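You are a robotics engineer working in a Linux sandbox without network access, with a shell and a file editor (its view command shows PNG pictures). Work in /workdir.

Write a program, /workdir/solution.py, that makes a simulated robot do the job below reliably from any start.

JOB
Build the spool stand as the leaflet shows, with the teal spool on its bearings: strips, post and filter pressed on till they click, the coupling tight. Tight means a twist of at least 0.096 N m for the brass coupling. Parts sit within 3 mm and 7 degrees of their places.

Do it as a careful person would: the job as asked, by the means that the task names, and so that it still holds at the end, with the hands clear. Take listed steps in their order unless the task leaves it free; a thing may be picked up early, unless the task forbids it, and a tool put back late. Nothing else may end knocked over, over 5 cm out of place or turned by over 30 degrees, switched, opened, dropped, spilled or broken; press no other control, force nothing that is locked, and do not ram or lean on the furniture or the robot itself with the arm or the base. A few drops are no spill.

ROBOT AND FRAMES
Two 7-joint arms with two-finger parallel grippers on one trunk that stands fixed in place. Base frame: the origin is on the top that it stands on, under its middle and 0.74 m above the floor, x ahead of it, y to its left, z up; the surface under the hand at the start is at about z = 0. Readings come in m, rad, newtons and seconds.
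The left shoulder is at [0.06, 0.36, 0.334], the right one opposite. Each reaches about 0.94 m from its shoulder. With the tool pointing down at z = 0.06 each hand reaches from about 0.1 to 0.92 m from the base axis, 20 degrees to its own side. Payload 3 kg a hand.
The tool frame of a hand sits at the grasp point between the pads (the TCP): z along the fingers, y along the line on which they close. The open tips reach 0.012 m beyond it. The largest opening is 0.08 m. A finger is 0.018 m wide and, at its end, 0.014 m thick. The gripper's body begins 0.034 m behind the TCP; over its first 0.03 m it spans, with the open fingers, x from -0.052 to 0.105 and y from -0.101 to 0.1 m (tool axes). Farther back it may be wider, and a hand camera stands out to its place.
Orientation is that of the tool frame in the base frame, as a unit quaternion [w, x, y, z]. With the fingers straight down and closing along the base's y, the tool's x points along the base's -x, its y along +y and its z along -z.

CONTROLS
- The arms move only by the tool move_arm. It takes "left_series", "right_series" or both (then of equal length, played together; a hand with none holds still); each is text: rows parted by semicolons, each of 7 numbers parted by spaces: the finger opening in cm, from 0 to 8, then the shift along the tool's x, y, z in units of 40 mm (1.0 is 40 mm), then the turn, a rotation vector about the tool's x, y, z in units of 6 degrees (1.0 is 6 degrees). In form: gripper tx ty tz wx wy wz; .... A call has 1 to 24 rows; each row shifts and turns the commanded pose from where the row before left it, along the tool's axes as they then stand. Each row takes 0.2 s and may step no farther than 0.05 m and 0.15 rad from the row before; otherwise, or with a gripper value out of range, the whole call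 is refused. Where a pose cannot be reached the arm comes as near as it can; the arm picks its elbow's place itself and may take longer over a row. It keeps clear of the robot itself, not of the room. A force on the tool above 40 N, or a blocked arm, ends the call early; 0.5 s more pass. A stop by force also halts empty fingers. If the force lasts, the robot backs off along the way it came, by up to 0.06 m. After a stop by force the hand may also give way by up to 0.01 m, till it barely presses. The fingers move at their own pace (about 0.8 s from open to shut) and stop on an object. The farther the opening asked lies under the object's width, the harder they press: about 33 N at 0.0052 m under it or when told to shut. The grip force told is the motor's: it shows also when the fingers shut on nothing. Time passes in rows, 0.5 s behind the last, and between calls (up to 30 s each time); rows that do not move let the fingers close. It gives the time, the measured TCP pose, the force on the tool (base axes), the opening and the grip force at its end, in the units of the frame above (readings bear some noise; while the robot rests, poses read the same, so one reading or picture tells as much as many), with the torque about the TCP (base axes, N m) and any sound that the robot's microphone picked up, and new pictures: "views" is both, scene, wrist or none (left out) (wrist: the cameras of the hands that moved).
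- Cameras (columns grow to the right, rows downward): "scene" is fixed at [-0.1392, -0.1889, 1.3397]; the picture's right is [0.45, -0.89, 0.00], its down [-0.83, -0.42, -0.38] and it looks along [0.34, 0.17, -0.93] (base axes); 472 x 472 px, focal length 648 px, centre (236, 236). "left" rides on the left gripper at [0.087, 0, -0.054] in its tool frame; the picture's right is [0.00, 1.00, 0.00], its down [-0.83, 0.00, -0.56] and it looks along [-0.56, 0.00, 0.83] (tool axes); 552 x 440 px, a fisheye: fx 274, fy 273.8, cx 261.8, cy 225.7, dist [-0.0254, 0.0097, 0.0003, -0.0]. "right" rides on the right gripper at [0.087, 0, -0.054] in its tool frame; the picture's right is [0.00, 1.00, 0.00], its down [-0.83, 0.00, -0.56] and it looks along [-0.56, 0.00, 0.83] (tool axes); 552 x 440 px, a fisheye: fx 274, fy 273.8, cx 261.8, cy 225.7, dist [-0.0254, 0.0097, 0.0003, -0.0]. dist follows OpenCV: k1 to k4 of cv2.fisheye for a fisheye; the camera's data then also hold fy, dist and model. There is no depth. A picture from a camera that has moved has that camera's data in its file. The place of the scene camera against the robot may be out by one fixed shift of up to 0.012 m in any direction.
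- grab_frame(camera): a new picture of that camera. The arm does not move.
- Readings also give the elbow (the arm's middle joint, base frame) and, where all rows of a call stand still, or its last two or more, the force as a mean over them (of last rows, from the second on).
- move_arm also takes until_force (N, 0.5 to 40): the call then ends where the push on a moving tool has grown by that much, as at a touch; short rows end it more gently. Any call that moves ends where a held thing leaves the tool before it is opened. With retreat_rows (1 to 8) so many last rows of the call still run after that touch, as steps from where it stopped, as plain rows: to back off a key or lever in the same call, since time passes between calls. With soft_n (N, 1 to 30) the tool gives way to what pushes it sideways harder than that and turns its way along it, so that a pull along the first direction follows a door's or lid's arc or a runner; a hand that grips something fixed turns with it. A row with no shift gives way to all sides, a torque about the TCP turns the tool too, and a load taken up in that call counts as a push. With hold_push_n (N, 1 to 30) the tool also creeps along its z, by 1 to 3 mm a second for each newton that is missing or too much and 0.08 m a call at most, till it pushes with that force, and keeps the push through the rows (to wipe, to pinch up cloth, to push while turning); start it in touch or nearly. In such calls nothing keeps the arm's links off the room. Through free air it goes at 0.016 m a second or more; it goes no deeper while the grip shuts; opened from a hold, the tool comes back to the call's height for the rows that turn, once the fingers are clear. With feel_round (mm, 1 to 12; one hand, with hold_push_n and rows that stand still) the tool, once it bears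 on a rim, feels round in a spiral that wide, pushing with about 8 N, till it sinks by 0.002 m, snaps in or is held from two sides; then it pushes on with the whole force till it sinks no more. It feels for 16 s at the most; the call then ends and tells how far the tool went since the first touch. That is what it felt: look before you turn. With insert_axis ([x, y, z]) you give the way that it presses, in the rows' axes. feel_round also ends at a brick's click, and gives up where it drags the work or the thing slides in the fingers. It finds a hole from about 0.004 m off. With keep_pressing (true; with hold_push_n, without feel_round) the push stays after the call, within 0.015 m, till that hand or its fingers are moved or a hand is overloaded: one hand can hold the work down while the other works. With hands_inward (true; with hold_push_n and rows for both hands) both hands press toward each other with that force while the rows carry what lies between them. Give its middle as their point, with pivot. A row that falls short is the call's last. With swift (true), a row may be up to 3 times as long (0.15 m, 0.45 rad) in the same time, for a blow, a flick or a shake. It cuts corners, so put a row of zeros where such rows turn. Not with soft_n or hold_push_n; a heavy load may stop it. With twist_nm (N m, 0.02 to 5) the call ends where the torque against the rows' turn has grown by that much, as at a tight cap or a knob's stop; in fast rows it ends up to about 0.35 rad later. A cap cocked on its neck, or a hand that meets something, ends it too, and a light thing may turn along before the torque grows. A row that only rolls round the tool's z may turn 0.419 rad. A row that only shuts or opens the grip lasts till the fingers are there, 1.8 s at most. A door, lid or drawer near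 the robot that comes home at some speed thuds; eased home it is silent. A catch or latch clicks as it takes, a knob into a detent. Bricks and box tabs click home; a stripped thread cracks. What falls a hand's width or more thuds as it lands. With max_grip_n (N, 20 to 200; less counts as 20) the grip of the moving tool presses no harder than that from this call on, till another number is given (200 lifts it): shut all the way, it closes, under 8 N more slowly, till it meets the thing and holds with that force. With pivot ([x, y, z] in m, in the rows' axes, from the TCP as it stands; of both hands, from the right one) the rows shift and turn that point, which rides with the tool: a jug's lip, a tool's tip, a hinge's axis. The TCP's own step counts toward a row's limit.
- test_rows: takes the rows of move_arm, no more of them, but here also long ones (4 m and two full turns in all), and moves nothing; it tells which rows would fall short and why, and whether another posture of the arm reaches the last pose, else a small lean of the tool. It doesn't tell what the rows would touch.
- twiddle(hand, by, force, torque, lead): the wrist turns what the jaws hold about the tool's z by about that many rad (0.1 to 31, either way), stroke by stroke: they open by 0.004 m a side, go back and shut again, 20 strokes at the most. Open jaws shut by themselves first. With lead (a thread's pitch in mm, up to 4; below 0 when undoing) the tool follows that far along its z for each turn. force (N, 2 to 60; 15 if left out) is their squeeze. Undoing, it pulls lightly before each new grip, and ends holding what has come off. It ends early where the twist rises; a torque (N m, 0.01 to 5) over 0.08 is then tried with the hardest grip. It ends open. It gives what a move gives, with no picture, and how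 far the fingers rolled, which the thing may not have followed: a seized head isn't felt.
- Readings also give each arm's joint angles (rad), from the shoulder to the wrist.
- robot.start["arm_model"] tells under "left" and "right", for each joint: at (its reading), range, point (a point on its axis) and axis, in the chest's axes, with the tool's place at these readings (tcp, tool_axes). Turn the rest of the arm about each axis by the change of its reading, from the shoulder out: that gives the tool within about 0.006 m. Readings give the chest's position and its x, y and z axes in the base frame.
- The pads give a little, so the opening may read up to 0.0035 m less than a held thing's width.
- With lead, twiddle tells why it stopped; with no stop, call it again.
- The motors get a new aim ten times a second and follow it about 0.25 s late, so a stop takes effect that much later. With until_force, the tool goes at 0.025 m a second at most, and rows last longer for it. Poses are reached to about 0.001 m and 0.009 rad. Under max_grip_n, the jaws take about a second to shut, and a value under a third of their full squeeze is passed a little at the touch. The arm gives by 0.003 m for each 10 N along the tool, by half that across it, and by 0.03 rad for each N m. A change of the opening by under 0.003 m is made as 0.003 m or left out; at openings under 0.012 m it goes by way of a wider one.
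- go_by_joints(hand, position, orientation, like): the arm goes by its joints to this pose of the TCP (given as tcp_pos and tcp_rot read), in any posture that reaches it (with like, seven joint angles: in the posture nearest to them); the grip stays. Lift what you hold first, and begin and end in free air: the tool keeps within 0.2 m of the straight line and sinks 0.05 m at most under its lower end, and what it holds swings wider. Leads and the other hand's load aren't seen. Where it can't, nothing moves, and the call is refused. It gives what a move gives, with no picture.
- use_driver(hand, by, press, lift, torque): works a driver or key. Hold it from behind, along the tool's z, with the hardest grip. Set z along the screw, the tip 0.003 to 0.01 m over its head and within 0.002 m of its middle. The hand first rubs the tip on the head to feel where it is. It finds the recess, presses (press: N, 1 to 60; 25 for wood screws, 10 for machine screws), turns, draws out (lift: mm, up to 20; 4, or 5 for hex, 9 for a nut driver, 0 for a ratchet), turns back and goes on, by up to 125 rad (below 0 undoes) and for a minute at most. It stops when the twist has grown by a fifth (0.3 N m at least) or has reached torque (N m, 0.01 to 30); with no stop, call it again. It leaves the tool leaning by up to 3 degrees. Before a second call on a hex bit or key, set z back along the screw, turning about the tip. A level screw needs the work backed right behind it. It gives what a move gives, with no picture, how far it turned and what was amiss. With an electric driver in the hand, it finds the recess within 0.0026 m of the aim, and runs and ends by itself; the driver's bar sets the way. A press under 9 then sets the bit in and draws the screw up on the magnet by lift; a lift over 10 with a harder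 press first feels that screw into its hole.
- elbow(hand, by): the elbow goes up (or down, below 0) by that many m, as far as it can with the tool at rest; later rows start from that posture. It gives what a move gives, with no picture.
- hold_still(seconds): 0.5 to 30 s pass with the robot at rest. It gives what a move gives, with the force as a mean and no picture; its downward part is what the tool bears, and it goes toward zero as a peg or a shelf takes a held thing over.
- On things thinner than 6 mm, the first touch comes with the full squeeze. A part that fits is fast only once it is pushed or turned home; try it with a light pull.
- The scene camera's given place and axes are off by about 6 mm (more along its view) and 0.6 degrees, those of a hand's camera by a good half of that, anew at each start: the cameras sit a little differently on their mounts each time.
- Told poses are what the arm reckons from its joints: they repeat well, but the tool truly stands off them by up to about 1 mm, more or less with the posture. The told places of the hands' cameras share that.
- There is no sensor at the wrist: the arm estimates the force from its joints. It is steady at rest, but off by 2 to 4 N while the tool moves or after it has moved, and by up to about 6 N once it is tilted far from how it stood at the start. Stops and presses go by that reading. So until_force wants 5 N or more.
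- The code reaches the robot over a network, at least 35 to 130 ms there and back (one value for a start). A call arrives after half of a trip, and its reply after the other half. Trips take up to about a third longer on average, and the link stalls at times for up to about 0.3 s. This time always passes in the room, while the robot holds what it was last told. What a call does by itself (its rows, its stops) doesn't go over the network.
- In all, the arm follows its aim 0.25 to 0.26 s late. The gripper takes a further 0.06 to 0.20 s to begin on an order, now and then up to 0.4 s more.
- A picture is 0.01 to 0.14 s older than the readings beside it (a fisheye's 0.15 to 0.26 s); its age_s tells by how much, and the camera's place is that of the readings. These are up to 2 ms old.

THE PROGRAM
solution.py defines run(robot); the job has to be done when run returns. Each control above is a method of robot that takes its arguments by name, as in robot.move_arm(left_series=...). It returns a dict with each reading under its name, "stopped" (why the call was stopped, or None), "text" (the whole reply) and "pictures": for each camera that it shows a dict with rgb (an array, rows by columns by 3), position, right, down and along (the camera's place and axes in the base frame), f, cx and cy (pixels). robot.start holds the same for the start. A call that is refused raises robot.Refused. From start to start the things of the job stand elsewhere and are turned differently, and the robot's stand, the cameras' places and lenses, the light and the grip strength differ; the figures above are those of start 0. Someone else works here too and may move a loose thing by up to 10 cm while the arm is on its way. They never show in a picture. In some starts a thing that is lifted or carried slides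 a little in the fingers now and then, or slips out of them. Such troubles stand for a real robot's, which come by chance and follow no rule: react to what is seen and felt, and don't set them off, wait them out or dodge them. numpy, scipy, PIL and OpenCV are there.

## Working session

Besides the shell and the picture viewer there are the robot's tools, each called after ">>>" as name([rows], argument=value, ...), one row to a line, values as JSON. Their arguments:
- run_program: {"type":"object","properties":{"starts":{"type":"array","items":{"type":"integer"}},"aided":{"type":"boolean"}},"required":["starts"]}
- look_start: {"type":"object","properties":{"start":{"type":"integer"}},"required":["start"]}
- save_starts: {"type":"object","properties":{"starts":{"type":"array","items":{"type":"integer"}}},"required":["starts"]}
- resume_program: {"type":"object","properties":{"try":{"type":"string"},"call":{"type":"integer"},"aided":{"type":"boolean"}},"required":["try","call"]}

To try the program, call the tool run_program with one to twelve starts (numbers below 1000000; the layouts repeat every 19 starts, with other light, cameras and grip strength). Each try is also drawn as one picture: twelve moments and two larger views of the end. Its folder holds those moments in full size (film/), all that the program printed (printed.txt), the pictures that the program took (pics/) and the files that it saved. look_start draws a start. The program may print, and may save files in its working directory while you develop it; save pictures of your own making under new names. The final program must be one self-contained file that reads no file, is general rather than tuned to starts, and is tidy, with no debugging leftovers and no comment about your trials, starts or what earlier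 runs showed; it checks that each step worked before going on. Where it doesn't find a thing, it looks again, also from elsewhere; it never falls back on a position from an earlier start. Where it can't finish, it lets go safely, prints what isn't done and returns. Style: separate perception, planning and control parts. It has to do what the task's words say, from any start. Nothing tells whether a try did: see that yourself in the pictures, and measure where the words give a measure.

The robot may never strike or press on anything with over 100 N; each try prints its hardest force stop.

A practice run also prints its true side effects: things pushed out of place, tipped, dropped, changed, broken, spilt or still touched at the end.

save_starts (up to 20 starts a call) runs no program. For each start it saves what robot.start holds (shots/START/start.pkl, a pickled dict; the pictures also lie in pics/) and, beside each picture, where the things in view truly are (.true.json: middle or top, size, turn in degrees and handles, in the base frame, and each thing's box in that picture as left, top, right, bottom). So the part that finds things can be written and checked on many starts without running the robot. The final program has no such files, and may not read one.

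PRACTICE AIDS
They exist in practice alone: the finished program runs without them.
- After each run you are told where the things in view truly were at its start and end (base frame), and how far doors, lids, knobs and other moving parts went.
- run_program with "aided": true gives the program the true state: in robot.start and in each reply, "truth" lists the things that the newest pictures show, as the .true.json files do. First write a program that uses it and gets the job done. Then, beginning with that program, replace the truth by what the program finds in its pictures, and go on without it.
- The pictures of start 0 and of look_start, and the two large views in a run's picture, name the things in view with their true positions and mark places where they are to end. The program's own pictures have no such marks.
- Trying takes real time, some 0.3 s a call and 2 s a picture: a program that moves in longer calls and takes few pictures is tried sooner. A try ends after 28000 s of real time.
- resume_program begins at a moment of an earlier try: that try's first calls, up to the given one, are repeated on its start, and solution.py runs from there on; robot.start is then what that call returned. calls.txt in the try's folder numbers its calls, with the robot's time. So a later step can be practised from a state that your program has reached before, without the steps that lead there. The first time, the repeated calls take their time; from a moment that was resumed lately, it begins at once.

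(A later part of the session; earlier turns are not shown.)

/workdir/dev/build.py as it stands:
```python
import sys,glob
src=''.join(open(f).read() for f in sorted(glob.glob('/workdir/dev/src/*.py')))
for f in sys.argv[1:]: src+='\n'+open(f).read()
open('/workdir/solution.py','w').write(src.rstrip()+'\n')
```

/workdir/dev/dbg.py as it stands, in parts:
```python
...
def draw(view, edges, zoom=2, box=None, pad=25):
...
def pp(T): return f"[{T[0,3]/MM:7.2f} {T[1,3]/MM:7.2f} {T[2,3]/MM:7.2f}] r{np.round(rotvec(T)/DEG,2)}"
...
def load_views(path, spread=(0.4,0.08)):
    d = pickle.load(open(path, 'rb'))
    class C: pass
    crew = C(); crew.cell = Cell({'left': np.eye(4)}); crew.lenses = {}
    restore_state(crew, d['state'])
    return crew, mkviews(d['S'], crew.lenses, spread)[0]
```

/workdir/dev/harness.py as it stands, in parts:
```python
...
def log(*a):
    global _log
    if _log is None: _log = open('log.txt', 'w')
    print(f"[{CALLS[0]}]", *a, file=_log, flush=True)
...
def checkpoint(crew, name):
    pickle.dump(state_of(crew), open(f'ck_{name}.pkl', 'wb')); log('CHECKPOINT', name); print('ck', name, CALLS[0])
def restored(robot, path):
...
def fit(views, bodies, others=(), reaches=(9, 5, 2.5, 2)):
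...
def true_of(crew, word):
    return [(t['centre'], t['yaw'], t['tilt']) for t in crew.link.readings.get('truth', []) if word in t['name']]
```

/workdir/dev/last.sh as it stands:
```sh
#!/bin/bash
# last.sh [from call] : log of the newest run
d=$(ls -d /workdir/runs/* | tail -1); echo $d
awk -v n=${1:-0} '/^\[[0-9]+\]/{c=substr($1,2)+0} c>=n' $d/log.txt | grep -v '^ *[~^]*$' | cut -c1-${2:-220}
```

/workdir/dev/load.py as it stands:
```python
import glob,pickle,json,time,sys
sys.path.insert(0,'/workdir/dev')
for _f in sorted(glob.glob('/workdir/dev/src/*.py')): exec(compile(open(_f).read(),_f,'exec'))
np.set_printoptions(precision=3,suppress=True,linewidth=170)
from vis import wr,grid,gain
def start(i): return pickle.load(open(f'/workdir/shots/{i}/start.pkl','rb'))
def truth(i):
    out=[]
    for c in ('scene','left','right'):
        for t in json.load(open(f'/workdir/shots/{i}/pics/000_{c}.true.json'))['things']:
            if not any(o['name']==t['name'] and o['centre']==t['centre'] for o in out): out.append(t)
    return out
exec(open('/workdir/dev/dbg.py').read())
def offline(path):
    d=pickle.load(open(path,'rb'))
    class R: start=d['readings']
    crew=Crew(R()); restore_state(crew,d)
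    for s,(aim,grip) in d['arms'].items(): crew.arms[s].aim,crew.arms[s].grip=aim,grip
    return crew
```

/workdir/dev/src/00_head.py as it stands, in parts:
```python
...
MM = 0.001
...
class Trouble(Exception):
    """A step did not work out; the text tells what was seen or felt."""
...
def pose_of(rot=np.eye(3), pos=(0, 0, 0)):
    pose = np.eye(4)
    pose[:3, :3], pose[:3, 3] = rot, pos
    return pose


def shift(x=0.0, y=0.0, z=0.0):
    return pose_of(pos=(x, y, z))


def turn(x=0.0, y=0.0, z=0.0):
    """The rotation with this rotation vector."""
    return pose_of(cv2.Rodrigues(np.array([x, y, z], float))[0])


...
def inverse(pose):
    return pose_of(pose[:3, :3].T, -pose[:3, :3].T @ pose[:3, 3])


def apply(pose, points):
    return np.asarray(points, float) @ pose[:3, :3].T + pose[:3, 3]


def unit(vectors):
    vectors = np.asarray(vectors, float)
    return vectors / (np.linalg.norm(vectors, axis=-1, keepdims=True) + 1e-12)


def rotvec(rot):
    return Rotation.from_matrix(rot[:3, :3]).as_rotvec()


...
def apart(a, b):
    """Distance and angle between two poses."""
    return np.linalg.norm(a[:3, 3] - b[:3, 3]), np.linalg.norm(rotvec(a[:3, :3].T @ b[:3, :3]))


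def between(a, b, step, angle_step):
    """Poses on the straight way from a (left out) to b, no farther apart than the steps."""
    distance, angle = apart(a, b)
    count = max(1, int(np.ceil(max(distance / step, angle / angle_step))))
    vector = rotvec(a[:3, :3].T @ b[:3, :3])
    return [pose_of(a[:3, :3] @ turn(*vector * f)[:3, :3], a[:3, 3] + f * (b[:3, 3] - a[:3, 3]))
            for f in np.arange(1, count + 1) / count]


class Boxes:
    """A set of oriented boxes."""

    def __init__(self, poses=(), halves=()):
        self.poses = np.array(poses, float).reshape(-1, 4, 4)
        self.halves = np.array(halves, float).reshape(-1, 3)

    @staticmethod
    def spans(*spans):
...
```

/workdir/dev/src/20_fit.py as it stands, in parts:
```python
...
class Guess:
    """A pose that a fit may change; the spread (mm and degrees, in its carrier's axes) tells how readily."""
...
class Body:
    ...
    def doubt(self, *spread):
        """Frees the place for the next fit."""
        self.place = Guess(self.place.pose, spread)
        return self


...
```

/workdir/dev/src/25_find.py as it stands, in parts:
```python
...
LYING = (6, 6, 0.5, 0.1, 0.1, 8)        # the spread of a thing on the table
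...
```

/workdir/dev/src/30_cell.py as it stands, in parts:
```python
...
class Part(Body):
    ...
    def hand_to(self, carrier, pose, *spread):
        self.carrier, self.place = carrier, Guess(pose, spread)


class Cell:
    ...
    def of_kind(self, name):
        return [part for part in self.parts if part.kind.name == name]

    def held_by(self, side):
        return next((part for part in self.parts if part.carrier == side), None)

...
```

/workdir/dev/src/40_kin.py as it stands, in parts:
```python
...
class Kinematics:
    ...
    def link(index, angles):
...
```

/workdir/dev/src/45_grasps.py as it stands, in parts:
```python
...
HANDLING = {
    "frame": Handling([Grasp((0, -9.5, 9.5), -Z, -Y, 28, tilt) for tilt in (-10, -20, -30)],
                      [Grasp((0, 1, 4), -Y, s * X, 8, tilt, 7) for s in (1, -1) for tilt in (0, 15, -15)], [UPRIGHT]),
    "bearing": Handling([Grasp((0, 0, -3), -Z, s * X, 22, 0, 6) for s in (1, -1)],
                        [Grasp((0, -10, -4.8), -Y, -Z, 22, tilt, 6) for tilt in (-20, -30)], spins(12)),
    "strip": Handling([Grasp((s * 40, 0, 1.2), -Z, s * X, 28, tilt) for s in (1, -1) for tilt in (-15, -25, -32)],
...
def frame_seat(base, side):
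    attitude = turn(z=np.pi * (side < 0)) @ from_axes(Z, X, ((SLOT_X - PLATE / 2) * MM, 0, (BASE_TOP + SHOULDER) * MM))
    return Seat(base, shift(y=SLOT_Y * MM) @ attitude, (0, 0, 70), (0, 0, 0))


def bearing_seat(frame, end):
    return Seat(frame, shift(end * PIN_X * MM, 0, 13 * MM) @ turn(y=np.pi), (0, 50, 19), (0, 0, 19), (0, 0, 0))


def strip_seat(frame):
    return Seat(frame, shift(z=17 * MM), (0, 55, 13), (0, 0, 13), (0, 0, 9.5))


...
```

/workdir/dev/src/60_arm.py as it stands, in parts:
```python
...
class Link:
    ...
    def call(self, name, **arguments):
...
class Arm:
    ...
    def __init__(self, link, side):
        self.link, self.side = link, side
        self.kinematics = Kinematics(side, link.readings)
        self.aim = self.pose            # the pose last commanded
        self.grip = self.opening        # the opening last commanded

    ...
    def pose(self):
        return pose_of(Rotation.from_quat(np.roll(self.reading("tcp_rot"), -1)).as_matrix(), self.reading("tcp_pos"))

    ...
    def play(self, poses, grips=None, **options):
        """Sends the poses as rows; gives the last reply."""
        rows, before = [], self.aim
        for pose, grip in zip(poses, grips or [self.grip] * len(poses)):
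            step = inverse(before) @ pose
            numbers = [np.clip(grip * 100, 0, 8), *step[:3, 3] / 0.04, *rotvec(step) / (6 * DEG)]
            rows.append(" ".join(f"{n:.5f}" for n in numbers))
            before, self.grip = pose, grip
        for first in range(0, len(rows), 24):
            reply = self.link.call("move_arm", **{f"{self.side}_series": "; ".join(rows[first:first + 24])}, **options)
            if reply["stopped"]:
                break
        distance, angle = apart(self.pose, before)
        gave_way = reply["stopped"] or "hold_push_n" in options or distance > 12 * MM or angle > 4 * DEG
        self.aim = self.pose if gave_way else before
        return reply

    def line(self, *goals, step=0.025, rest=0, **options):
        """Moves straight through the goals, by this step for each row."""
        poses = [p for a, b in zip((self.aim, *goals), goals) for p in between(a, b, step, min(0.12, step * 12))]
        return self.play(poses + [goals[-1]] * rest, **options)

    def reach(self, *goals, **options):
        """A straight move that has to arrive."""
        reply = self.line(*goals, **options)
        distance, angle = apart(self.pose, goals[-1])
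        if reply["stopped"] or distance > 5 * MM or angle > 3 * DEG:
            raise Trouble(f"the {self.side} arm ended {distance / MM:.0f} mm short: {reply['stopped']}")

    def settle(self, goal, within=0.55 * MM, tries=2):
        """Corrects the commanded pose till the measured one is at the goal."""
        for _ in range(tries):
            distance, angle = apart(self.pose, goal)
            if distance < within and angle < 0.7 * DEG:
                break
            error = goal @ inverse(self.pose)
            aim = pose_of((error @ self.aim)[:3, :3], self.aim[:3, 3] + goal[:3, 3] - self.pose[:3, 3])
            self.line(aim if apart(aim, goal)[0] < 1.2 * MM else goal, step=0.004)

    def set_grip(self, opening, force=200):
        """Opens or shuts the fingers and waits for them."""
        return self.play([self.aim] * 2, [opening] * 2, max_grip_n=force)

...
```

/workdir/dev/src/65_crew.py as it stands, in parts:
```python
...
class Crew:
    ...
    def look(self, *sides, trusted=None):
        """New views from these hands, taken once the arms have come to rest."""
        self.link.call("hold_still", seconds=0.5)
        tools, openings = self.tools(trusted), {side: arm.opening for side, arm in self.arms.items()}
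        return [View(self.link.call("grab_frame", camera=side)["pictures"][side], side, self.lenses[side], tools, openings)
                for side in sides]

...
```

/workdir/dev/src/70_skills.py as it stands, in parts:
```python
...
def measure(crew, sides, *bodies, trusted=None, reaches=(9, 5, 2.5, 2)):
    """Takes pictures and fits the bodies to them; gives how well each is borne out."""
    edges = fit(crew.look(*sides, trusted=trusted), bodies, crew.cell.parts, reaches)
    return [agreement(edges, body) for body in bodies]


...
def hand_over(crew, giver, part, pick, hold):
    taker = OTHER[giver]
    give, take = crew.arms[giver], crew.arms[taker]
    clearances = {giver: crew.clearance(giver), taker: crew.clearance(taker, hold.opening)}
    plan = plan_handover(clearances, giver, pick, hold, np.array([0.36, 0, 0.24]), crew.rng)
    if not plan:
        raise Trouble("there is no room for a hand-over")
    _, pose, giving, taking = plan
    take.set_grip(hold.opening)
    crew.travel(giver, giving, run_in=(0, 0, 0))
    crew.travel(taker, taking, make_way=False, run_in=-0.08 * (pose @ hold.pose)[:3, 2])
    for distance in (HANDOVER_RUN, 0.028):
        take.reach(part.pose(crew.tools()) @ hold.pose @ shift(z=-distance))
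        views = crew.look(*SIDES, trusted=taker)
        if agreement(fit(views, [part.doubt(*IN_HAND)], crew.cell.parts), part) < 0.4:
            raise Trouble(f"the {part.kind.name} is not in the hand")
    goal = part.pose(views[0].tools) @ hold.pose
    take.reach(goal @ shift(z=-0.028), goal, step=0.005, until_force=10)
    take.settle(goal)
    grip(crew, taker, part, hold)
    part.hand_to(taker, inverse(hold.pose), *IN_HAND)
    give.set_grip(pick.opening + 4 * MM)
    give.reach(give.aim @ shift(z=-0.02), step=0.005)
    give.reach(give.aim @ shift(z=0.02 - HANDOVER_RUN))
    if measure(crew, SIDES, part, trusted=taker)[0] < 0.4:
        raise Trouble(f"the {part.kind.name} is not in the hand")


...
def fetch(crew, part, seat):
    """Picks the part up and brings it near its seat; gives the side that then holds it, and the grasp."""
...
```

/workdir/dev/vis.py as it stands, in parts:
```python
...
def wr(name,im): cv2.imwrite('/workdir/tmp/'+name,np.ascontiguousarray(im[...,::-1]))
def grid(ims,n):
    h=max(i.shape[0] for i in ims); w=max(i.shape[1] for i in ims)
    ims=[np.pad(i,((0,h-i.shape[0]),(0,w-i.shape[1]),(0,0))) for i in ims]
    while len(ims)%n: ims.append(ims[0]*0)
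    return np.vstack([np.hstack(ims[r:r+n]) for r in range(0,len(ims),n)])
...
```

View /workdir/tmp/a.png

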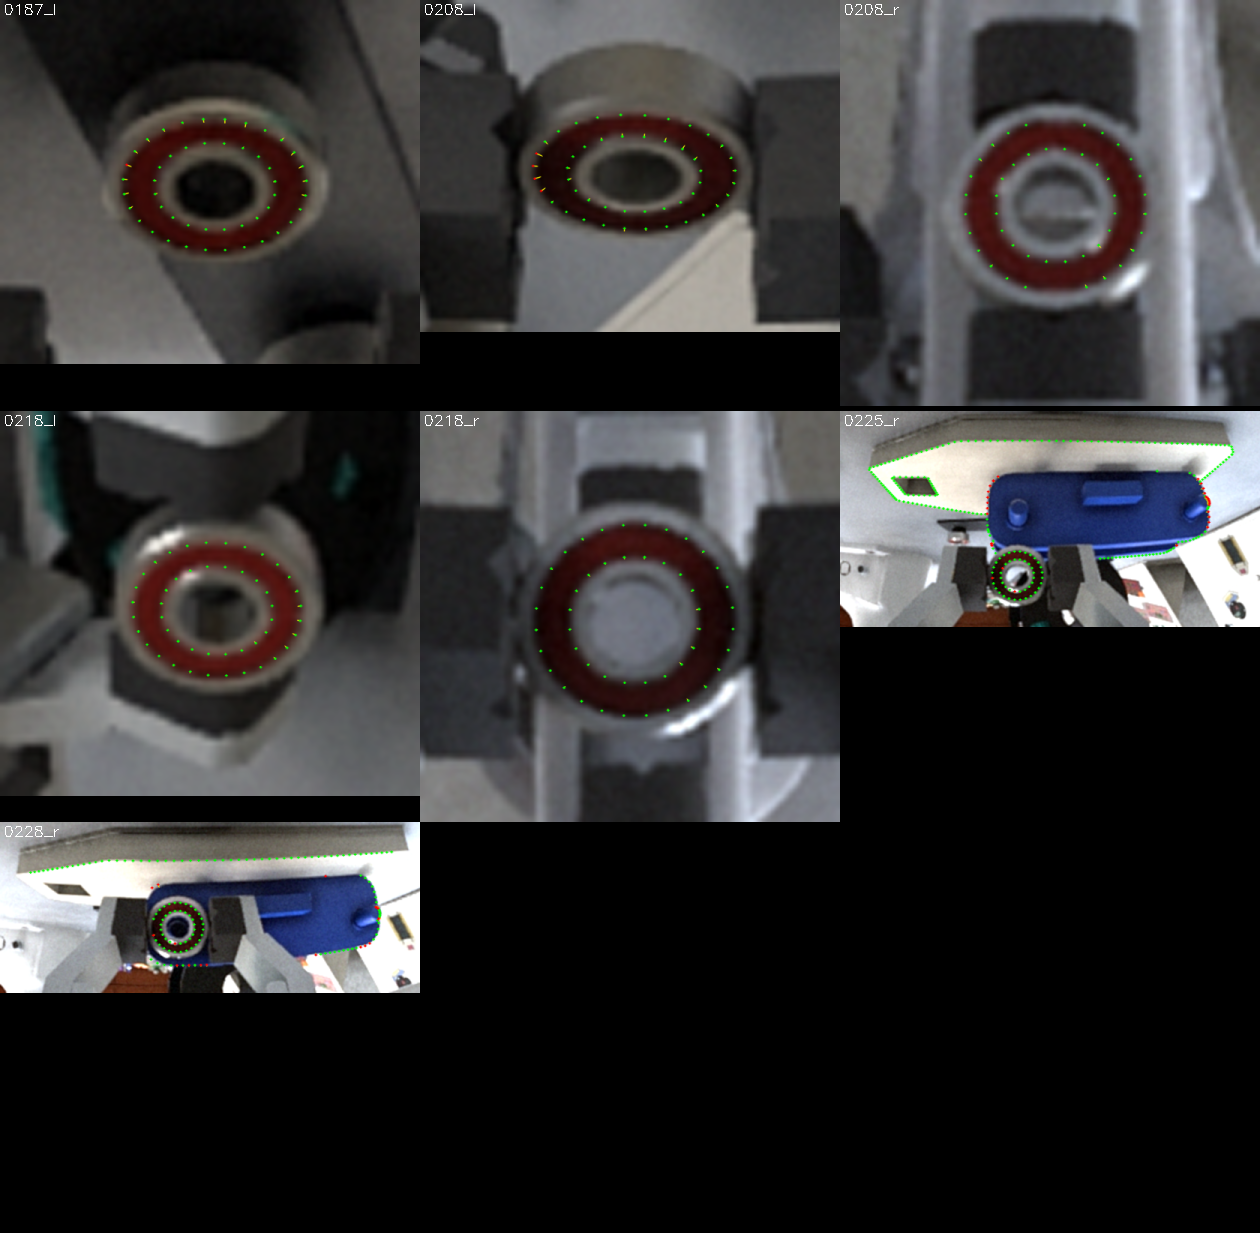

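```bash
cd /workdir; cat > /tmp/a.py <<'EOF'
exec(open('dev/load.py').read())
ims=[]
for n in ('0225_right','0228_right'):
    crew,V=load_views(f'runs/018_start15/fits/{n}.pkl',(0,0))
    c=crew.cell; base=c.of_kind('base')[0]; F=c.of_kind('frame'); b=c.held_by('right')
    for x in [base,b]+F: x.doubt(0,0)
    E=fit(V,[base,b]+F,c.parts,(3,))
    im=draw(V[0],E,2.8,box=(100,110,552,340)); ims.append(np.clip(im*1.0,0,255).astype(np.uint8))
    print(pp(inverse(frame_seat(base,1).pose)@F[0].place.pose))
wr('a.png',grid(ims,1))
EOF
python3 /tmp/a.py
```

```text
[   0.10    0.25   -0.04] r[-0.69  0.14 -0.19]
[   0.13    0.32   -0.08] r[-0.85  0.09 -0.22]
```

View /workdir/tmp/a.png

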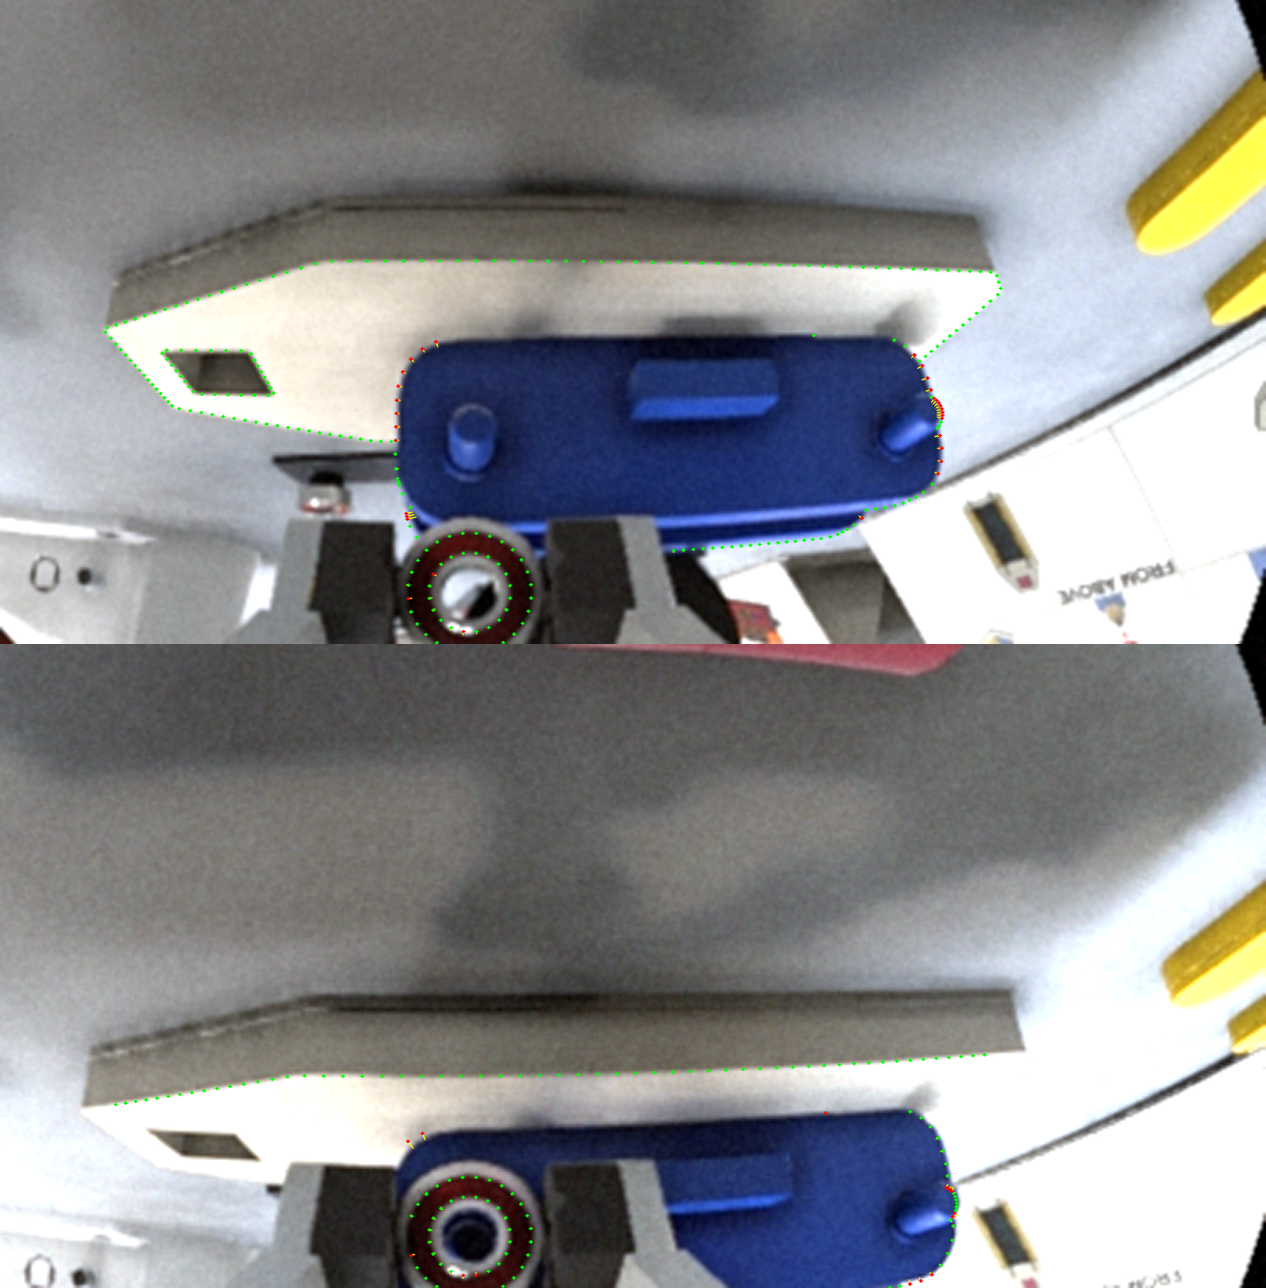

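```bash
cd /workdir; cat > dev/xlib.py <<'EOF'
def align(crew, side, part, seat, offset, bodies, sides=None, first=True):
    arm = crew.arms[side]
    goal = seat.at(offset) @ inverse(part.place.pose)
    arm.reach(goal, step=0.012)
    part.doubt(.5, .2, .5, 1, 2, 1); bodies[0].doubt(*(LYING if first else (.3, .3, .3, .05, .05, .1)))
    for b in bodies[1:]: b.doubt(.2, .2, .1, .2, 1.5, .2)
    return measure(crew, sides or [side], part, *bodies, trusted=side)
def togo(seat, arm, part): log('left to go', pp(inverse(seat.at()) @ arm.pose @ part.place.pose))
def let_go(crew, side, part, seat, hold):
    arm = crew.arms[side]
    arm.set_grip(hold.opening)
    part.hand_to(seat.carrier, seat.pose, 0, 0)
    arm.reach(shift(z=0.02) @ arm.aim, step=0.005); arm.reach(shift(z=0.04) @ arm.aim)
def tr(crew, *words):
    crew.link.call('grab_frame', camera='scene')
    for w in words: log('TRUE', w, true_of(crew, w))
EOF
cat > dev/x1.py <<'EOF'
@guarded
def run(robot, box):
    crew = box['crew'] = restored(robot, '/workdir/runs/018_start15/ck_b1.pkl')
    cell = crew.cell; base = cell.of_kind('base')[0]; F = cell.of_kind('frame')
    side = 'right'; arm = crew.arms[side]; part = cell.held_by(side); seat = bearing_seat(F[0], 1)
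    for dx, dy in ((0, 0), (1.5, 0), (0, 1.0), (0, -1.0), (0, 1.8), (0, -1.8), (2.5, 0)):
        align(crew, side, part, seat, (0, 0.03, 0.019), [base, *F])
        before = base.pose()
        at = lambda z: seat.at((dx * MM, dy * MM, z * MM)) @ inverse(part.place.pose)
        arm.reach(at(19), at(17), step=0.01); arm.settle(at(17)); togo(seat, arm, part)
        arm.line(at(6), step=0.002, until_force=6); togo(seat, arm, part)
        crew.look(side)
        arm.line(at(19), step=0.002)
        arm.reach(seat.at((0, 0.03, 0.019)) @ inverse(part.place.pose))
        align(crew, side, part, seat, (0, 0.03, 0.019), [base, *F])
        log('RESULT', dx, dy, pp(inverse(before) @ base.pose()), 'frame', pp(inverse(frame_seat(base, 1).pose) @ F[0].place.pose))
EOF
python3 dev/build.py dev/harness.py dev/xlib.py dev/x1.py
```

```text
(no output)
```

>>> resume_program(try="018_start15", call=228, aided=true)

```text
start 15: the program ran to its end; ended at 360 s after 97 calls; force stops 0; side effects: rs bearing is still touched; picture: runs/019_start15/film.png
truly, at the start (base frame, m): white stand base middle [0.246, 0.004, 0.007], turned 96.0 degrees; blue side frame middle [0.435, -0.091, 0.012], turned -44.0 degrees; blue side frame middle [0.308, 0.157, 0.012], turned -87.0 degrees; ball bearing middle [0.189, -0.129, 0.015], turned -73.0 degrees; ball bearing middle [0.229, -0.117, 0.015], turned -73.0 degrees; ball bearing middle [0.27, -0.105, 0.015], turned -73.0 degrees; ball bearing middle [0.31, -0.093, 0.015], turned -73.0 degrees; teal filament spool middle [0.333, -0.261, 0.084], turned -10.0 degrees; yellow cover strip middle [0.381, 0.131, 0.005], turned -88.0 degrees; yellow cover strip middle [0.467, 0.1, 0.005], turned -76.0 degrees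; blue guide post middle [0.238, 0.302, 0.01], turned -96.0 degrees; brass coupling middle [0.461, 0.241, 0.009], turned 46.0 degrees; pink dust filter middle [0.23, 0.144, 0.011], turned 8.0 degrees; leaflet middle [0.62, -0.055, 0.133], turned -91.0 degrees; blue radio module middle [0.425, -0.395, 0.007], turned -90.0 degrees; green motor driver middle [0.415, -0.45, 0.011], turned -90.0 degrees
truly, at the end (base frame, m): white stand base middle [0.249, -0.019, 0.007], turned 104.0 degrees; blue side frame middle [0.28, -0.036, 0.027], turned 14.0 degrees; blue side frame middle [0.268, 0.011, 0.027], turned -166.0 degrees; ball bearing middle [0.189, -0.129, 0.015], turned -73.0 degrees; ball bearing middle [0.229, -0.117, 0.015], turned -73.0 degrees; ball bearing middle [0.217, 0.025, 0.068], turned 21.0 degrees; ball bearing middle [0.31, -0.093, 0.015], turned -73.0 degrees; teal filament spool middle [0.333, -0.261, 0.084], turned -10.0 degrees; yellow cover strip middle [0.381, 0.131, 0.005], turned -88.0 degrees; yellow cover strip middle [0.467, 0.1, 0.005], turned -76.0 degrees; blue guide post middle [0.238, 0.302, 0.01], turned -96.0 degrees; brass coupling middle [0.461, 0.241, 0.009], turned 46.0 degrees; pink dust filter middle [0.23, 0.144, 0.011], turned 8.0 degrees; grey bearing holder middle [0.249, -0.111, 0.008], turned -73.0 degrees; grey spool chock middle [0.333, -0.261, 0.011], turned -100.0 degrees; leaflet middle [0.62, -0.055, 0.133], turned -91.0 degrees
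```

```bash
cd /workdir; dev/last.sh 0 170 | grep -E "RESULT|left to|until|rror|Trouble|fit bearing"
```

```text
[231]    fit bearing 0.98 n46 [-0.08  0.01  0.03]mm [ 0.02 -0.08  0.03]deg
[234] left to go [  -0.54   -0.04  -16.81] r[-0.08 -0.1  -0.03]
[235]   t=274.2 move r [221.9  45.6  42.4] F [ 1.  -0.5  4. ] w20.9 g38 {'until_force': 6}  
[235] left to go [  -0.05    0.10   -6.10] r[-0.08 -0.1  -0.03]
[242]    fit bearing 0.94 n48 [-0.04  0.05  0.04]mm [ 0.05 -0.05  0.09]deg
[242] RESULT 0 0 [  -0.31    0.17    0.17] r[-0.03  0.05 -0.04] frame [   0.12    0.34   -0.18] r[-0.74  0.04 -0.3 ]
[245]    fit bearing 0.96 n48 [-0.05  0.01  0.04]mm [ 0.03 -0.07  0.05]deg
[248] left to go [  -1.25    0.45  -16.60] r[ 0.11  0.27 -0.1 ]
[249]   t=287.6 move r [220.2  45.4  43.2] F [-0.1  1.4  4. ] w20.9 g38 {'until_force': 6}  
[249] left to go [  -1.40    0.60   -6.36] r[ 0.11  0.27 -0.1 ]
[256]    fit bearing 0.92 n48 [-0.06 -0.02  0.02]mm [-0.01 -0.03 -0.02]deg
[256] RESULT 1.5 0 [  -3.05    0.80   -0.27] r[-0.01 -0.01  1.47] frame [   0.21    0.36   -0.32] r[-1.26 -0.03 -0.32]
[259]    fit bearing 0.98 n48 [-0.05 -0.01  0.04]mm [ 0.01 -0.07  0.01]deg
[261] left to go [  -0.08    1.00  -17.13] r[0.18 0.14 0.06]
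[262]   t=300.1 move r [220.3  40.8  44.1] F [-0.7  0.4  1.9] w20.9 g38 {'until_force': 6}  
[262] left to go [  -0.08    1.62   -5.14] r[0.18 0.14 0.06]
[269]    fit bearing 1.00 n48 [-0.03  0.01  0.03]mm [0.02 0.02 0.04]deg
[269] RESULT 0 1.0 [  -0.98    0.34    0.23] r[-0.03 -0.    0.25] frame [   0.33    0.36   -0.41] r[-1.19 -0.08 -0.26]
[272]    fit bearing 1.00 n48 [-0.02  0.01  0.02]mm [0.02 0.05 0.03]deg
[275] left to go [   0.57   -0.44  -16.63] r[ 0.15 -0.19  0.06]
[276]   t=313.5 move r [219.   39.6  42.6] F [-1.8  1.6  3.7] w20.9 g38 {'until_force': 6}  
[276] left to go [  -0.74    0.01   -5.00] r[ 0.07 -0.17  0.14]
[283]    fit bearing 1.00 n48 [-0.03  0.02  0.03]mm [ 0.01 -0.01  0.02]deg
[283] RESULT 0 -1.0 [  -4.62   -0.22    0.07] r[-0.02  0.01  1.56] frame [   0.38    0.35   -0.56] r[-1.27 -0.16 -0.26]
[286]    fit bearing 1.00 n46 [-0.04 -0.    0.02]mm [0.   0.11 0.01]deg
[289] left to go [  -0.84    2.77  -16.69] r[ 0.1   0.04 -0.06]
[290]   t=326.8 move r [218.3  33.9  44.6] F [-2.   0.1  4. ] w20.9 g38 {'until_force': 6}  
[290] left to go [  -0.90    1.90   -4.83] r[ 0.1   0.04 -0.06]
[297]    fit bearing 1.00 n48 [ 0.01 -0.    0.02]mm [-0.    0.11  0.  ]deg
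[297] RESULT 0 1.8 [  -4.18    0.28   -0.08] r[0.02 0.02 1.84] frame [   0.39    0.34   -0.61] r[-1.13 -0.2  -0.22]
[300]    fit bearing 1.00 n48 [-0.02 -0.01  0.02]mm [0.   0.02 0.01]deg
[303] left to go [  -0.68   -0.54  -15.92] r[0.05 0.07 0.12]
[304]   t=340.2 move r [217.4  29.4  41. ] F [-2.7  0.   3.5] w20.9 g38 {'until_force': 6}  
[304] left to go [  -0.96   -1.22   -5.28] r[0.05 0.07 0.12]
[311]    fit bearing 1.00 n48 [-0.   -0.   -0.02]mm [0.01 0.09 0.03]deg
[311] RESULT 0 -1.8 [  -5.11   -0.36   -0.04] r[ 0.01 -0.02  1.75] frame [   0.33    0.35   -0.66] r[-1.25 -0.24 -0.22]
[314]    fit bearing 1.00 n48 [ 0.04 -0.01  0.  ]mm [-0.01  0.09 -0.01]deg
[317] left to go [  -3.44    0.36  -16.06] r[-0.01 -0.08  0.18]
[318]   t=353.9 move r [215.1  23.1  42.7] F [-0.8  0.8  3.5] w20.9 g38 {'until_force': 6}  
[318] left to go [  -3.62    0.35   -5.54] r[-0.1  -0.06  0.25]
[325]    fit bearing 1.00 n48 [-0.03 -0.    0.02]mm [0.01 0.03 0.02]deg
[325] RESULT 2.5 0 [  -4.75   -0.09   -0.05] r[-0.    0.02  1.69] frame [   0.28    0.36   -0.74] r[-1.2  -0.26 -0.17]
```

```bash
cd /workdir; cat > dev/x1.py <<'EOF'
@guarded
def run(robot, box):
    crew = box['crew'] = restored(robot, '/workdir/runs/018_start15/ck_b1.pkl')
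    cell = crew.cell; base = cell.of_kind('base')[0]; F = cell.of_kind('frame')
    side = 'right'; arm = crew.arms[side]; part = cell.held_by(side); seat = bearing_seat(F[0], 1)
    align(crew, side, part, seat, (0, 0.03, 0.019), [base, *F])
    at = lambda x, y, z: seat.at((x * MM, y * MM, z * MM)) @ inverse(part.place.pose)
    def err(x, y, z): return np.round((inverse(F[0].pose())[:3, :3] @ (arm.pose[:3, 3] - at(x, y, z)[:3, 3])) / MM, 2)
    for k in range(5):
        o = (0, 0) if k < 3 else (0.5 * (k - 2), 0.5 * (k - 2))
        arm.line(at(o[0], 30 + o[1], 34), step=0.004); out = []
        for z in (26, 24, 22, 20):
            arm.line(at(o[0], 30 + o[1], z), step=0.002); out.append(err(o[0], 30 + o[1], z))
        log('REP', *out)
    for dx, dy in ((1.2, 0), (0, 1.2), (0, -1.2), (-1.2, -1.2), (2, 0), (0, 0), (0, -2)):
        align(crew, side, part, seat, (0, 0.03, 0.019), [base, *F])
        before = base.pose()
        arm.reach(at(dx, dy, 19), at(dx, dy, 15.5), step=0.01)
        n = np.arange(48); r = 1.5 * np.abs(np.sin(n * 0.21))
        arm.play([at(dx + r[i] * np.cos(i * 0.9), dy + r[i] * np.sin(i * 0.9), 15 - 7 * i / 47) for i in n])
        arm.line(at(dx, dy, 4), step=0.002); togo(seat, arm, part)
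        crew.look(side)
        arm.line(at(dx, dy, 19), step=0.002)
        arm.reach(seat.at((0, 0.03, 0.019)) @ inverse(part.place.pose))
        part.doubt(0, 0); measure(crew, [side], base.doubt(*LYING), trusted=side, reaches=(25, 15, 8, 4))
        align(crew, side, part, seat, (0, 0.03, 0.019), [base, *F])
        log('RESULT', dx, dy, 'pin moved', np.round((apply(inverse(before) @ base.pose(), (0.036, 0.0194, 0)) - (0.036, 0.0194, 0)) / MM, 1), 'frame', pp(inverse(frame_seat(base, 1).pose) @ F[0].place.pose))
EOF
python3 dev/build.py dev/harness.py dev/xlib.py dev/x1.py
```

```text
(no output)
```

>>> resume_program(try="018_start15", call=228, aided=true)

```text
start 15: the program ran to its end; ended at 409 s after 103 calls; force stops 0; side effects: rs bearing is still touched; picture: runs/020_start15/film.png
truly, at the start (base frame, m): white stand base middle [0.246, 0.004, 0.007], turned 96.0 degrees; blue side frame middle [0.435, -0.091, 0.012], turned -44.0 degrees; blue side frame middle [0.308, 0.157, 0.012], turned -87.0 degrees; ball bearing middle [0.189, -0.129, 0.015], turned -73.0 degrees; ball bearing middle [0.229, -0.117, 0.015], turned -73.0 degrees; ball bearing middle [0.27, -0.105, 0.015], turned -73.0 degrees; ball bearing middle [0.31, -0.093, 0.015], turned -73.0 degrees; teal filament spool middle [0.333, -0.261, 0.084], turned -10.0 degrees; yellow cover strip middle [0.381, 0.131, 0.005], turned -88.0 degrees; yellow cover strip middle [0.467, 0.1, 0.005], turned -76.0 degrees; blue guide post middle [0.238, 0.302, 0.01], turned -96.0 degrees; brass coupling middle [0.461, 0.241, 0.009], turned 46.0 degrees; pink dust filter middle [0.23, 0.144, 0.011], turned 8.0 degrees; leaflet middle [0.62, -0.055, 0.133],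 turned -91.0 degrees; blue radio module middle [0.425, -0.395, 0.007], turned -90.0 degrees; green motor driver middle [0.415, -0.45, 0.011], turned -90.0 degrees
truly, at the end (base frame, m): white stand base middle [0.253, -0.028, 0.007], turned 106.0 degrees; blue side frame middle [0.285, -0.044, 0.027], turned 16.0 degrees; blue side frame middle [0.272, 0.003, 0.027], turned -163.0 degrees; ball bearing middle [0.189, -0.129, 0.015], turned -73.0 degrees; ball bearing middle [0.229, -0.117, 0.015], turned -73.0 degrees; ball bearing middle [0.221, 0.017, 0.063], turned 24.0 degrees; ball bearing middle [0.31, -0.093, 0.015], turned -73.0 degrees; teal filament spool middle [0.333, -0.261, 0.084], turned -10.0 degrees; yellow cover strip middle [0.381, 0.131, 0.005], turned -88.0 degrees; yellow cover strip middle [0.467, 0.1, 0.005], turned -76.0 degrees; blue guide post middle [0.238, 0.302, 0.01], turned -96.0 degrees; brass coupling middle [0.461, 0.241, 0.009], turned 46.0 degrees; pink dust filter middle [0.23, 0.144, 0.011], turned 8.0 degrees; grey bearing holder middle [0.249, -0.111, 0.008], turned -73.0 degrees; grey spool chock middle [0.333, -0.261, 0.011], turned -100.0 degrees; leaflet middle [0.62, -0.055, 0.133], turned -91.0 degrees
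failed: the right arm ended 5 mm short: None
ck fail 331
```

```bash
cd /workdir; dev/last.sh 0 170 | grep -E "RESULT|REP|rror|Trouble"
```

```text
[236] REP [-0.38 -0.3   0.94] [-0.21 -0.16  0.45] [-0.29 -0.22  0.33] [-0.65 -0.3   0.98]
[241] REP [-0.08 -0.7   0.97] [-0.05 -0.56  0.76] [-0.32 -0.83  0.62] [-0.61 -1.    0.57]
[246] REP [-0.24 -0.71  1.55] [-0.24 -0.98  1.64] [-0.37 -1.04  1.11] [-0.65 -1.4   0.96]
[251] REP [-0.54 -1.5   1.57] [-0.33 -1.47  1.58] [-0.68 -1.34  1.23] [-0.44 -1.7   0.94]
[256] REP [-0.83 -1.6   1.5 ] [-1.01 -1.87  1.36] [-0.9  -1.74  1.37] [-0.23 -2.01  1.82]
[272] RESULT 1.2 0 pin moved [-6.3  0.7 -0.3] frame [   0.09    0.34   -0.27] r[-1.01 -0.03 -0.34]
[288] RESULT 0 1.2 pin moved [-7.3 -0.3 -0. ] frame [   0.06    0.34   -0.33] r[-1.12 -0.07 -0.33]
[304] RESULT 0 -1.2 pin moved [-6.9  1.   0.1] frame [   0.04    0.34   -0.39] r[-1.2  -0.11 -0.32]
[320] RESULT -1.2 -1.2 pin moved [-7.6  1.7  0.1] frame [   0.04    0.34   -0.44] r[-1.26 -0.14 -0.3 ]
    raise Trouble(f"the {self.side} arm ended {distance / MM:.0f} mm short: {reply['stopped']}")
<run_path>.Trouble: the right arm ended 5 mm short: None
```

```bash
cd /workdir; python3 - <<'EOF'
p='dev/src/60_arm.py'; s=open(p).read()
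s=s.replace('''        self.aim = self.pose if gave_way else before
''','''        self.aim = blend(before, self.pose, 1 if gave_way else 0.4)
''')
a=s.index('    def settle'); b=s.index('    def set_grip')
s=s[:a]+'''    def creep(self, goal, step=0.002, **options):
        """Goes to the goal in short moves, each of which makes up for what the joints' friction has left over."""
        for pose in between(self.aim, goal, step * 1.01, 1):
            self.aim = self.pose
            reply = self.line(pose, step=step / 2, **options)
            if reply["stopped"]:
                break
        return reply

'''+s[b:]
s=s.replace("# the pose last commanded","# the commanded pose, as far as it can be told")
open(p,'w').write(s)
p='dev/src/00_head.py'; s=open(p).read()
a=s.index('def between'); b=s.index('class Boxes')
s=s[:a]+'''def blend(a, b, share):
    """The pose that share of the way from a to b."""
    rot = a @ turn(*share * rotvec(a[:3, :3].T @ b[:3, :3]))
    return pose_of(rot[:3, :3], a[:3, 3] + share * (b[:3, 3] - a[:3, 3]))


def between(a, b, step, angle_step):
    """Poses on the straight way from a (left out) to b, no farther apart than the steps."""
    distance, angle = apart(a, b)
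    count = max(1, int(np.ceil(max(distance / step, angle / angle_step))))
    return [blend(a, b, (k + 1) / count) for k in range(count)]


'''+s[b:]
open(p,'w').write(s)
p='dev/src/70_skills.py'; s=open(p).read()
s=s.replace('''    take.reach(goal @ shift(z=-0.028), goal, step=0.005, until_force=10)
    take.settle(goal)
''','''    take.reach(goal @ shift(z=-0.028), goal @ shift(z=-0.008), step=0.005, until_force=10)
    take.creep(goal, 0.004)
''')
open(p,'w').write(s)
EOF
cat > dev/x1.py <<'EOF'
@guarded
def run(robot, box):
    crew = box['crew'] = restored(robot, '/workdir/runs/018_start15/ck_b1.pkl')
    cell = crew.cell; base = cell.of_kind('base')[0]; F = cell.of_kind('frame')
    side = 'right'; arm = crew.arms[side]; part = cell.held_by(side); seat = bearing_seat(F[0], 1)
    align(crew, side, part, seat, (0, 0.03, 0.019), [base, *F])
    at = lambda x, y, z: seat.at((x * MM, y * MM, z * MM)) @ inverse(part.place.pose)
    def err(x, y, z): return np.round((inverse(F[0].pose())[:3, :3] @ (arm.pose[:3, 3] - at(x, y, z)[:3, 3])) / MM, 2)
    for k in range(5):
        o = (k * 3, k * 2)
        arm.line(at(o[0], 30 + o[1], 32), step=0.004); out = [err(o[0], 30 + o[1], 32)]
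        for z in (30, 28, 26, 24, 22, 20):
            arm.creep(at(o[0], 30 + o[1], z), 0.004); out.append(err(o[0], 30 + o[1], z))
        log('REP', *[e[:2] for e in out])
    for dx, dy in ((1.2, 0), (0, 1.2), (0, -1.2), (-1.2, -1.2), (2, 0), (0, 0), (0, -2)):
        align(crew, side, part, seat, (0, 0.03, 0.019), [base, *F])
        before = base.pose()
        arm.reach(at(dx, dy, 21), step=0.01); arm.creep(at(dx, dy, 15)); e = err(0, 0, 15)
        n = np.arange(48); r = 1.5 * np.abs(np.sin(n * 0.21))
        arm.play([at(dx + r[i] * np.cos(i * 0.9), dy + r[i] * np.sin(i * 0.9), 15 - 7 * i / 47) for i in n])
        arm.line(at(dx, dy, 4), step=0.002); togo(seat, arm, part)
        crew.look(side)
        arm.line(at(dx, dy, 19), step=0.002)
        arm.reach(seat.at((0, 0.03, 0.019)) @ inverse(part.place.pose))
        part.doubt(0, 0); measure(crew, [side], base.doubt(*LYING), trusted=side, reaches=(25, 15, 8, 4))
        align(crew, side, part, seat, (0, 0.03, 0.019), [base, *F])
        log('RESULT', e, 'pin moved', np.round((apply(inverse(before) @ base.pose(), (0.036, 0.0194, 0)) - (0.036, 0.0194, 0)) / MM, 1), 'frame', pp(inverse(frame_seat(base, 1).pose) @ F[0].place.pose))
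EOF
python3 dev/build.py dev/harness.py dev/xlib.py dev/x1.py
```

```text
(no output)
```

>>> resume_program(try="018_start15", call=228, aided=true)

```text
start 15: the program ran to its end; ended at 491 s after 172 calls; force stops 0; side effects: rs bearing is still touched; picture: runs/021_start15/film.png
truly, at the start (base frame, m): white stand base middle [0.246, 0.004, 0.007], turned 96.0 degrees; blue side frame middle [0.435, -0.091, 0.012], turned -44.0 degrees; blue side frame middle [0.308, 0.157, 0.012], turned -87.0 degrees; ball bearing middle [0.189, -0.129, 0.015], turned -73.0 degrees; ball bearing middle [0.229, -0.117, 0.015], turned -73.0 degrees; ball bearing middle [0.27, -0.105, 0.015], turned -73.0 degrees; ball bearing middle [0.31, -0.093, 0.015], turned -73.0 degrees; teal filament spool middle [0.333, -0.261, 0.084], turned -10.0 degrees; yellow cover strip middle [0.381, 0.131, 0.005], turned -88.0 degrees; yellow cover strip middle [0.467, 0.1, 0.005], turned -76.0 degrees; blue guide post middle [0.238, 0.302, 0.01], turned -96.0 degrees; brass coupling middle [0.461, 0.241, 0.009], turned 46.0 degrees; pink dust filter middle [0.23, 0.144, 0.011], turned 8.0 degrees; leaflet middle [0.62, -0.055, 0.133], turned -91.0 degrees; blue radio module middle [0.425, -0.395, 0.007], turned -90.0 degrees; green motor driver middle [0.415, -0.45, 0.011], turned -90.0 degrees
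truly, at the end (base frame, m): white stand base middle [0.25, -0.023, 0.007], turned 106.0 degrees; blue side frame middle [0.282, -0.04, 0.027], turned 15.0 degrees; blue side frame middle [0.268, 0.007, 0.027], turned -164.0 degrees; ball bearing middle [0.189, -0.129, 0.015], turned -73.0 degrees; ball bearing middle [0.229, -0.117, 0.015], turned -73.0 degrees; ball bearing middle [0.218, 0.016, 0.068], turned 25.0 degrees; ball bearing middle [0.31, -0.093, 0.015], turned -73.0 degrees; teal filament spool middle [0.333, -0.261, 0.084], turned -10.0 degrees; yellow cover strip middle [0.381, 0.131, 0.005], turned -88.0 degrees; yellow cover strip middle [0.467, 0.1, 0.005], turned -76.0 degrees; blue guide post middle [0.238, 0.302, 0.01], turned -96.0 degrees; brass coupling middle [0.461, 0.241, 0.009], turned 46.0 degrees; pink dust filter middle [0.23, 0.144, 0.011], turned 8.0 degrees; grey bearing holder middle [0.249, -0.111, 0.008], turned -73.0 degrees; grey spool chock middle [0.333, -0.261, 0.011], turned -100.0 degrees; leaflet middle [0.62, -0.055, 0.133], turned -91.0 degrees
```

```bash
cd /workdir; dev/last.sh 0 170 | grep -E "RESULT|REP|rror|Trouble"
```

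```text
[238] REP [-0.28  0.3 ] [-0.27  0.14] [0.54 0.37] [ 0.08 -0.91] [0.26 0.53] [-0.5   0.44] [ 0.19 -0.62]
[245] REP [-0.19 -0.57] [0.14 0.25] [-0.21  0.08] [-0.08 -0.28] [ 0.7  -0.56] [-0.82  0.07] [0.29 0.3 ]
[252] REP [0.04 0.24] [ 0.49 -0.03] [0.03 0.  ] [-0.05 -0.07] [-0.44 -0.04] [0.35 0.89] [-0.03 -0.79]
[259] REP [ 0.08 -0.73] [-0.63  1.28] [-0.04 -0.88] [0.27 0.34] [0.58 0.08] [-0.84 -0.1 ] [ 0.08 -0.27]
[266] REP [-0.02 -0.31] [ 0.01 -0.09] [-0.1   0.83] [ 0.41 -0.93] [-0.17  0.19] [-0.35 -0.19] [0.85 0.45]
[285] RESULT [1.17 0.29 0.36] pin moved [-2.6  1.9 -0.1] frame [   0.09    0.36   -0.28] r[-1.18 -0.05 -0.39]
[304] RESULT [-0.45  0.84 -0.21] pin moved [-0.1  0.4  0.1] frame [   0.10    0.36   -0.40] r[-0.98 -0.12 -0.4 ]
[323] RESULT [-0.09 -1.62  0.19] pin moved [-7.3  1.1 -0. ] frame [   0.22    0.36   -0.54] r[-0.72 -0.2  -0.36]
[342] RESULT [-1.16 -1.32 -0.15] pin moved [-6.8  1.   0.2] frame [   0.13    0.34   -0.54] r[-0.98 -0.19 -0.29]
[361] RESULT [ 2.   -0.08  0.84] pin moved [-7.   2.4 -0.1] frame [   0.09    0.34   -0.59] r[-1.16 -0.19 -0.26]
[381] RESULT [-0.08  0.05 -0.37] pin moved [-0.4  0.2  0.2] frame [   0.12    0.34   -0.68] r[-1.04 -0.23 -0.2 ]
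[400] RESULT [ 0.49 -2.33  0.2 ] pin moved [-6.6  0.   0.4] frame [   0.09    0.34   -0.76] r[-1.21 -0.26 -0.17]
```

```bash
cd /workdir; python3 - <<'EOF'
p='dev/src/60_arm.py'; s=open(p).read()
a=s.index('    def creep'); b=s.index('    def set_grip')
s=s[:a]+'''    def line_up(self, goal, run, within=0.3 * MM, lever=0.0, tries=6):
        """Comes to the goal along the run (a shift in the base frame) again and again, till it ends on that line.

        The joints' friction leaves the same error each time, and keeps it while the hand goes on that way.
        The error counts at the lever's distance from the TCP.
        """
        for _ in range(tries):
            self.line(shift(*-np.asarray(run)) @ goal, goal, step=0.003)
            self.aim = self.pose
            aside = np.linalg.norm(np.cross(goal[:3, 3] - self.aim[:3, 3], unit(run)))
            if np.hypot(aside, lever * apart(self.aim, goal)[1]) < within:
                break
            within *= 1.15

    def advance(self, vector, step=0.002, **options):
        """Shifts the hand by a vector in the base frame."""
        return self.line(shift(*vector) @ self.aim, step=step, **options)

'''+s[b:]
open(p,'w').write(s)
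p='dev/src/70_skills.py'; s=open(p).read()
s=s.replace('''    take.reach(goal @ shift(z=-0.028), goal @ shift(z=-0.008), step=0.005, until_force=10)
    take.creep(goal, 0.004)
''','''    take.reach(goal @ shift(z=-0.028), goal, step=0.005, until_force=10)
''')
open(p,'w').write(s)
p='dev/xlib.py'; s=open(p).read()
s=s.replace("for b in bodies[1:]: b.doubt(.2, .2, .1, .2, 1.5, .2)","for b in bodies[1:]: b.place.spread = Guess(b.place.pose, (.2, .2, .1, .2, 1.5, .2)).spread")
s+='''
def put_bearing(crew, side, part, seat, hold, base, F):
    arm = crew.arms[side]; n = seat.carrier.pose()[:3, 2]
    at = lambda x, y, z: seat.at((x * MM, y * MM, z * MM)) @ inverse(part.place.pose)
    for f, s in zip(F, (1, -1)): f.place.prior = frame_seat(base, s).pose
    for k in range(4):
        align(crew, side, part, seat, (0, 0.03, 0.019), [base, *F])
        before = base.pose()
        arm.reach(at(0, 0, 22), step=0.01); arm.line_up(at(0, 0, 15.8), -0.008 * n); togo(seat, arm, part)
        arm.advance(-0.0065 * n, 0.001); togo(seat, arm, part)
        pin = apply(seat.at(), (0, 0, 0))
        measure(crew, [side], base.doubt(3, 3, .1, .02, .02, 2), *F, trusted=side, reaches=(15, 9, 5, 2.5))
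        moved = (pin - apply(seat.at(), (0, 0, 0))) @ n
        log('RESULT pushed', moved / MM)
        if moved < 2.5 * MM:
            arm.advance(-n * ((arm.pose @ part.place.pose)[:3, 3] - seat.at()[:3, 3]) @ np.outer(n, n) * -1 if False else -n * (((arm.pose @ part.place.pose)[:3, 3] - seat.at()[:3, 3]) @ n + 0.001), 0.002)
            togo(seat, arm, part)
            return let_go(crew, side, part, seat, hold)
        arm.advance(0.012 * n); arm.reach(shift(z=0.03) @ arm.aim)
    raise Trouble('bearing')
'''
open(p,'w').write(s)
EOF
cat > dev/x1.py <<'EOF'
@guarded
def run(robot, box):
    crew = box['crew'] = restored(robot, '/workdir/runs/018_start15/ck_b1.pkl')
    cell = crew.cell; base = cell.of_kind('base')[0]; F = cell.of_kind('frame')
    side = 'right'; part = cell.held_by(side); seat = bearing_seat(F[0], 1)
    put_bearing(crew, side, part, seat, HANDLING['bearing'].holds[0], base, F)
    for part, (f, e) in zip(cell.of_kind('bearing')[1:], ((0, -1), (1, 1), (1, -1))):
        seat = bearing_seat(F[f], e)
        side, hold = fetch(crew, part, seat)
        put_bearing(crew, side, part, seat, hold, base, F)
        checkpoint(crew, f'b{f}{e}')
    part, seat = cell.of_kind('strip')[0], strip_seat(F[0])
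    side, hold = fetch(crew, part, seat)
    checkpoint(crew, 's1')
EOF
python3 dev/build.py dev/harness.py dev/xlib.py dev/x1.py
```

```text
(no output)
```

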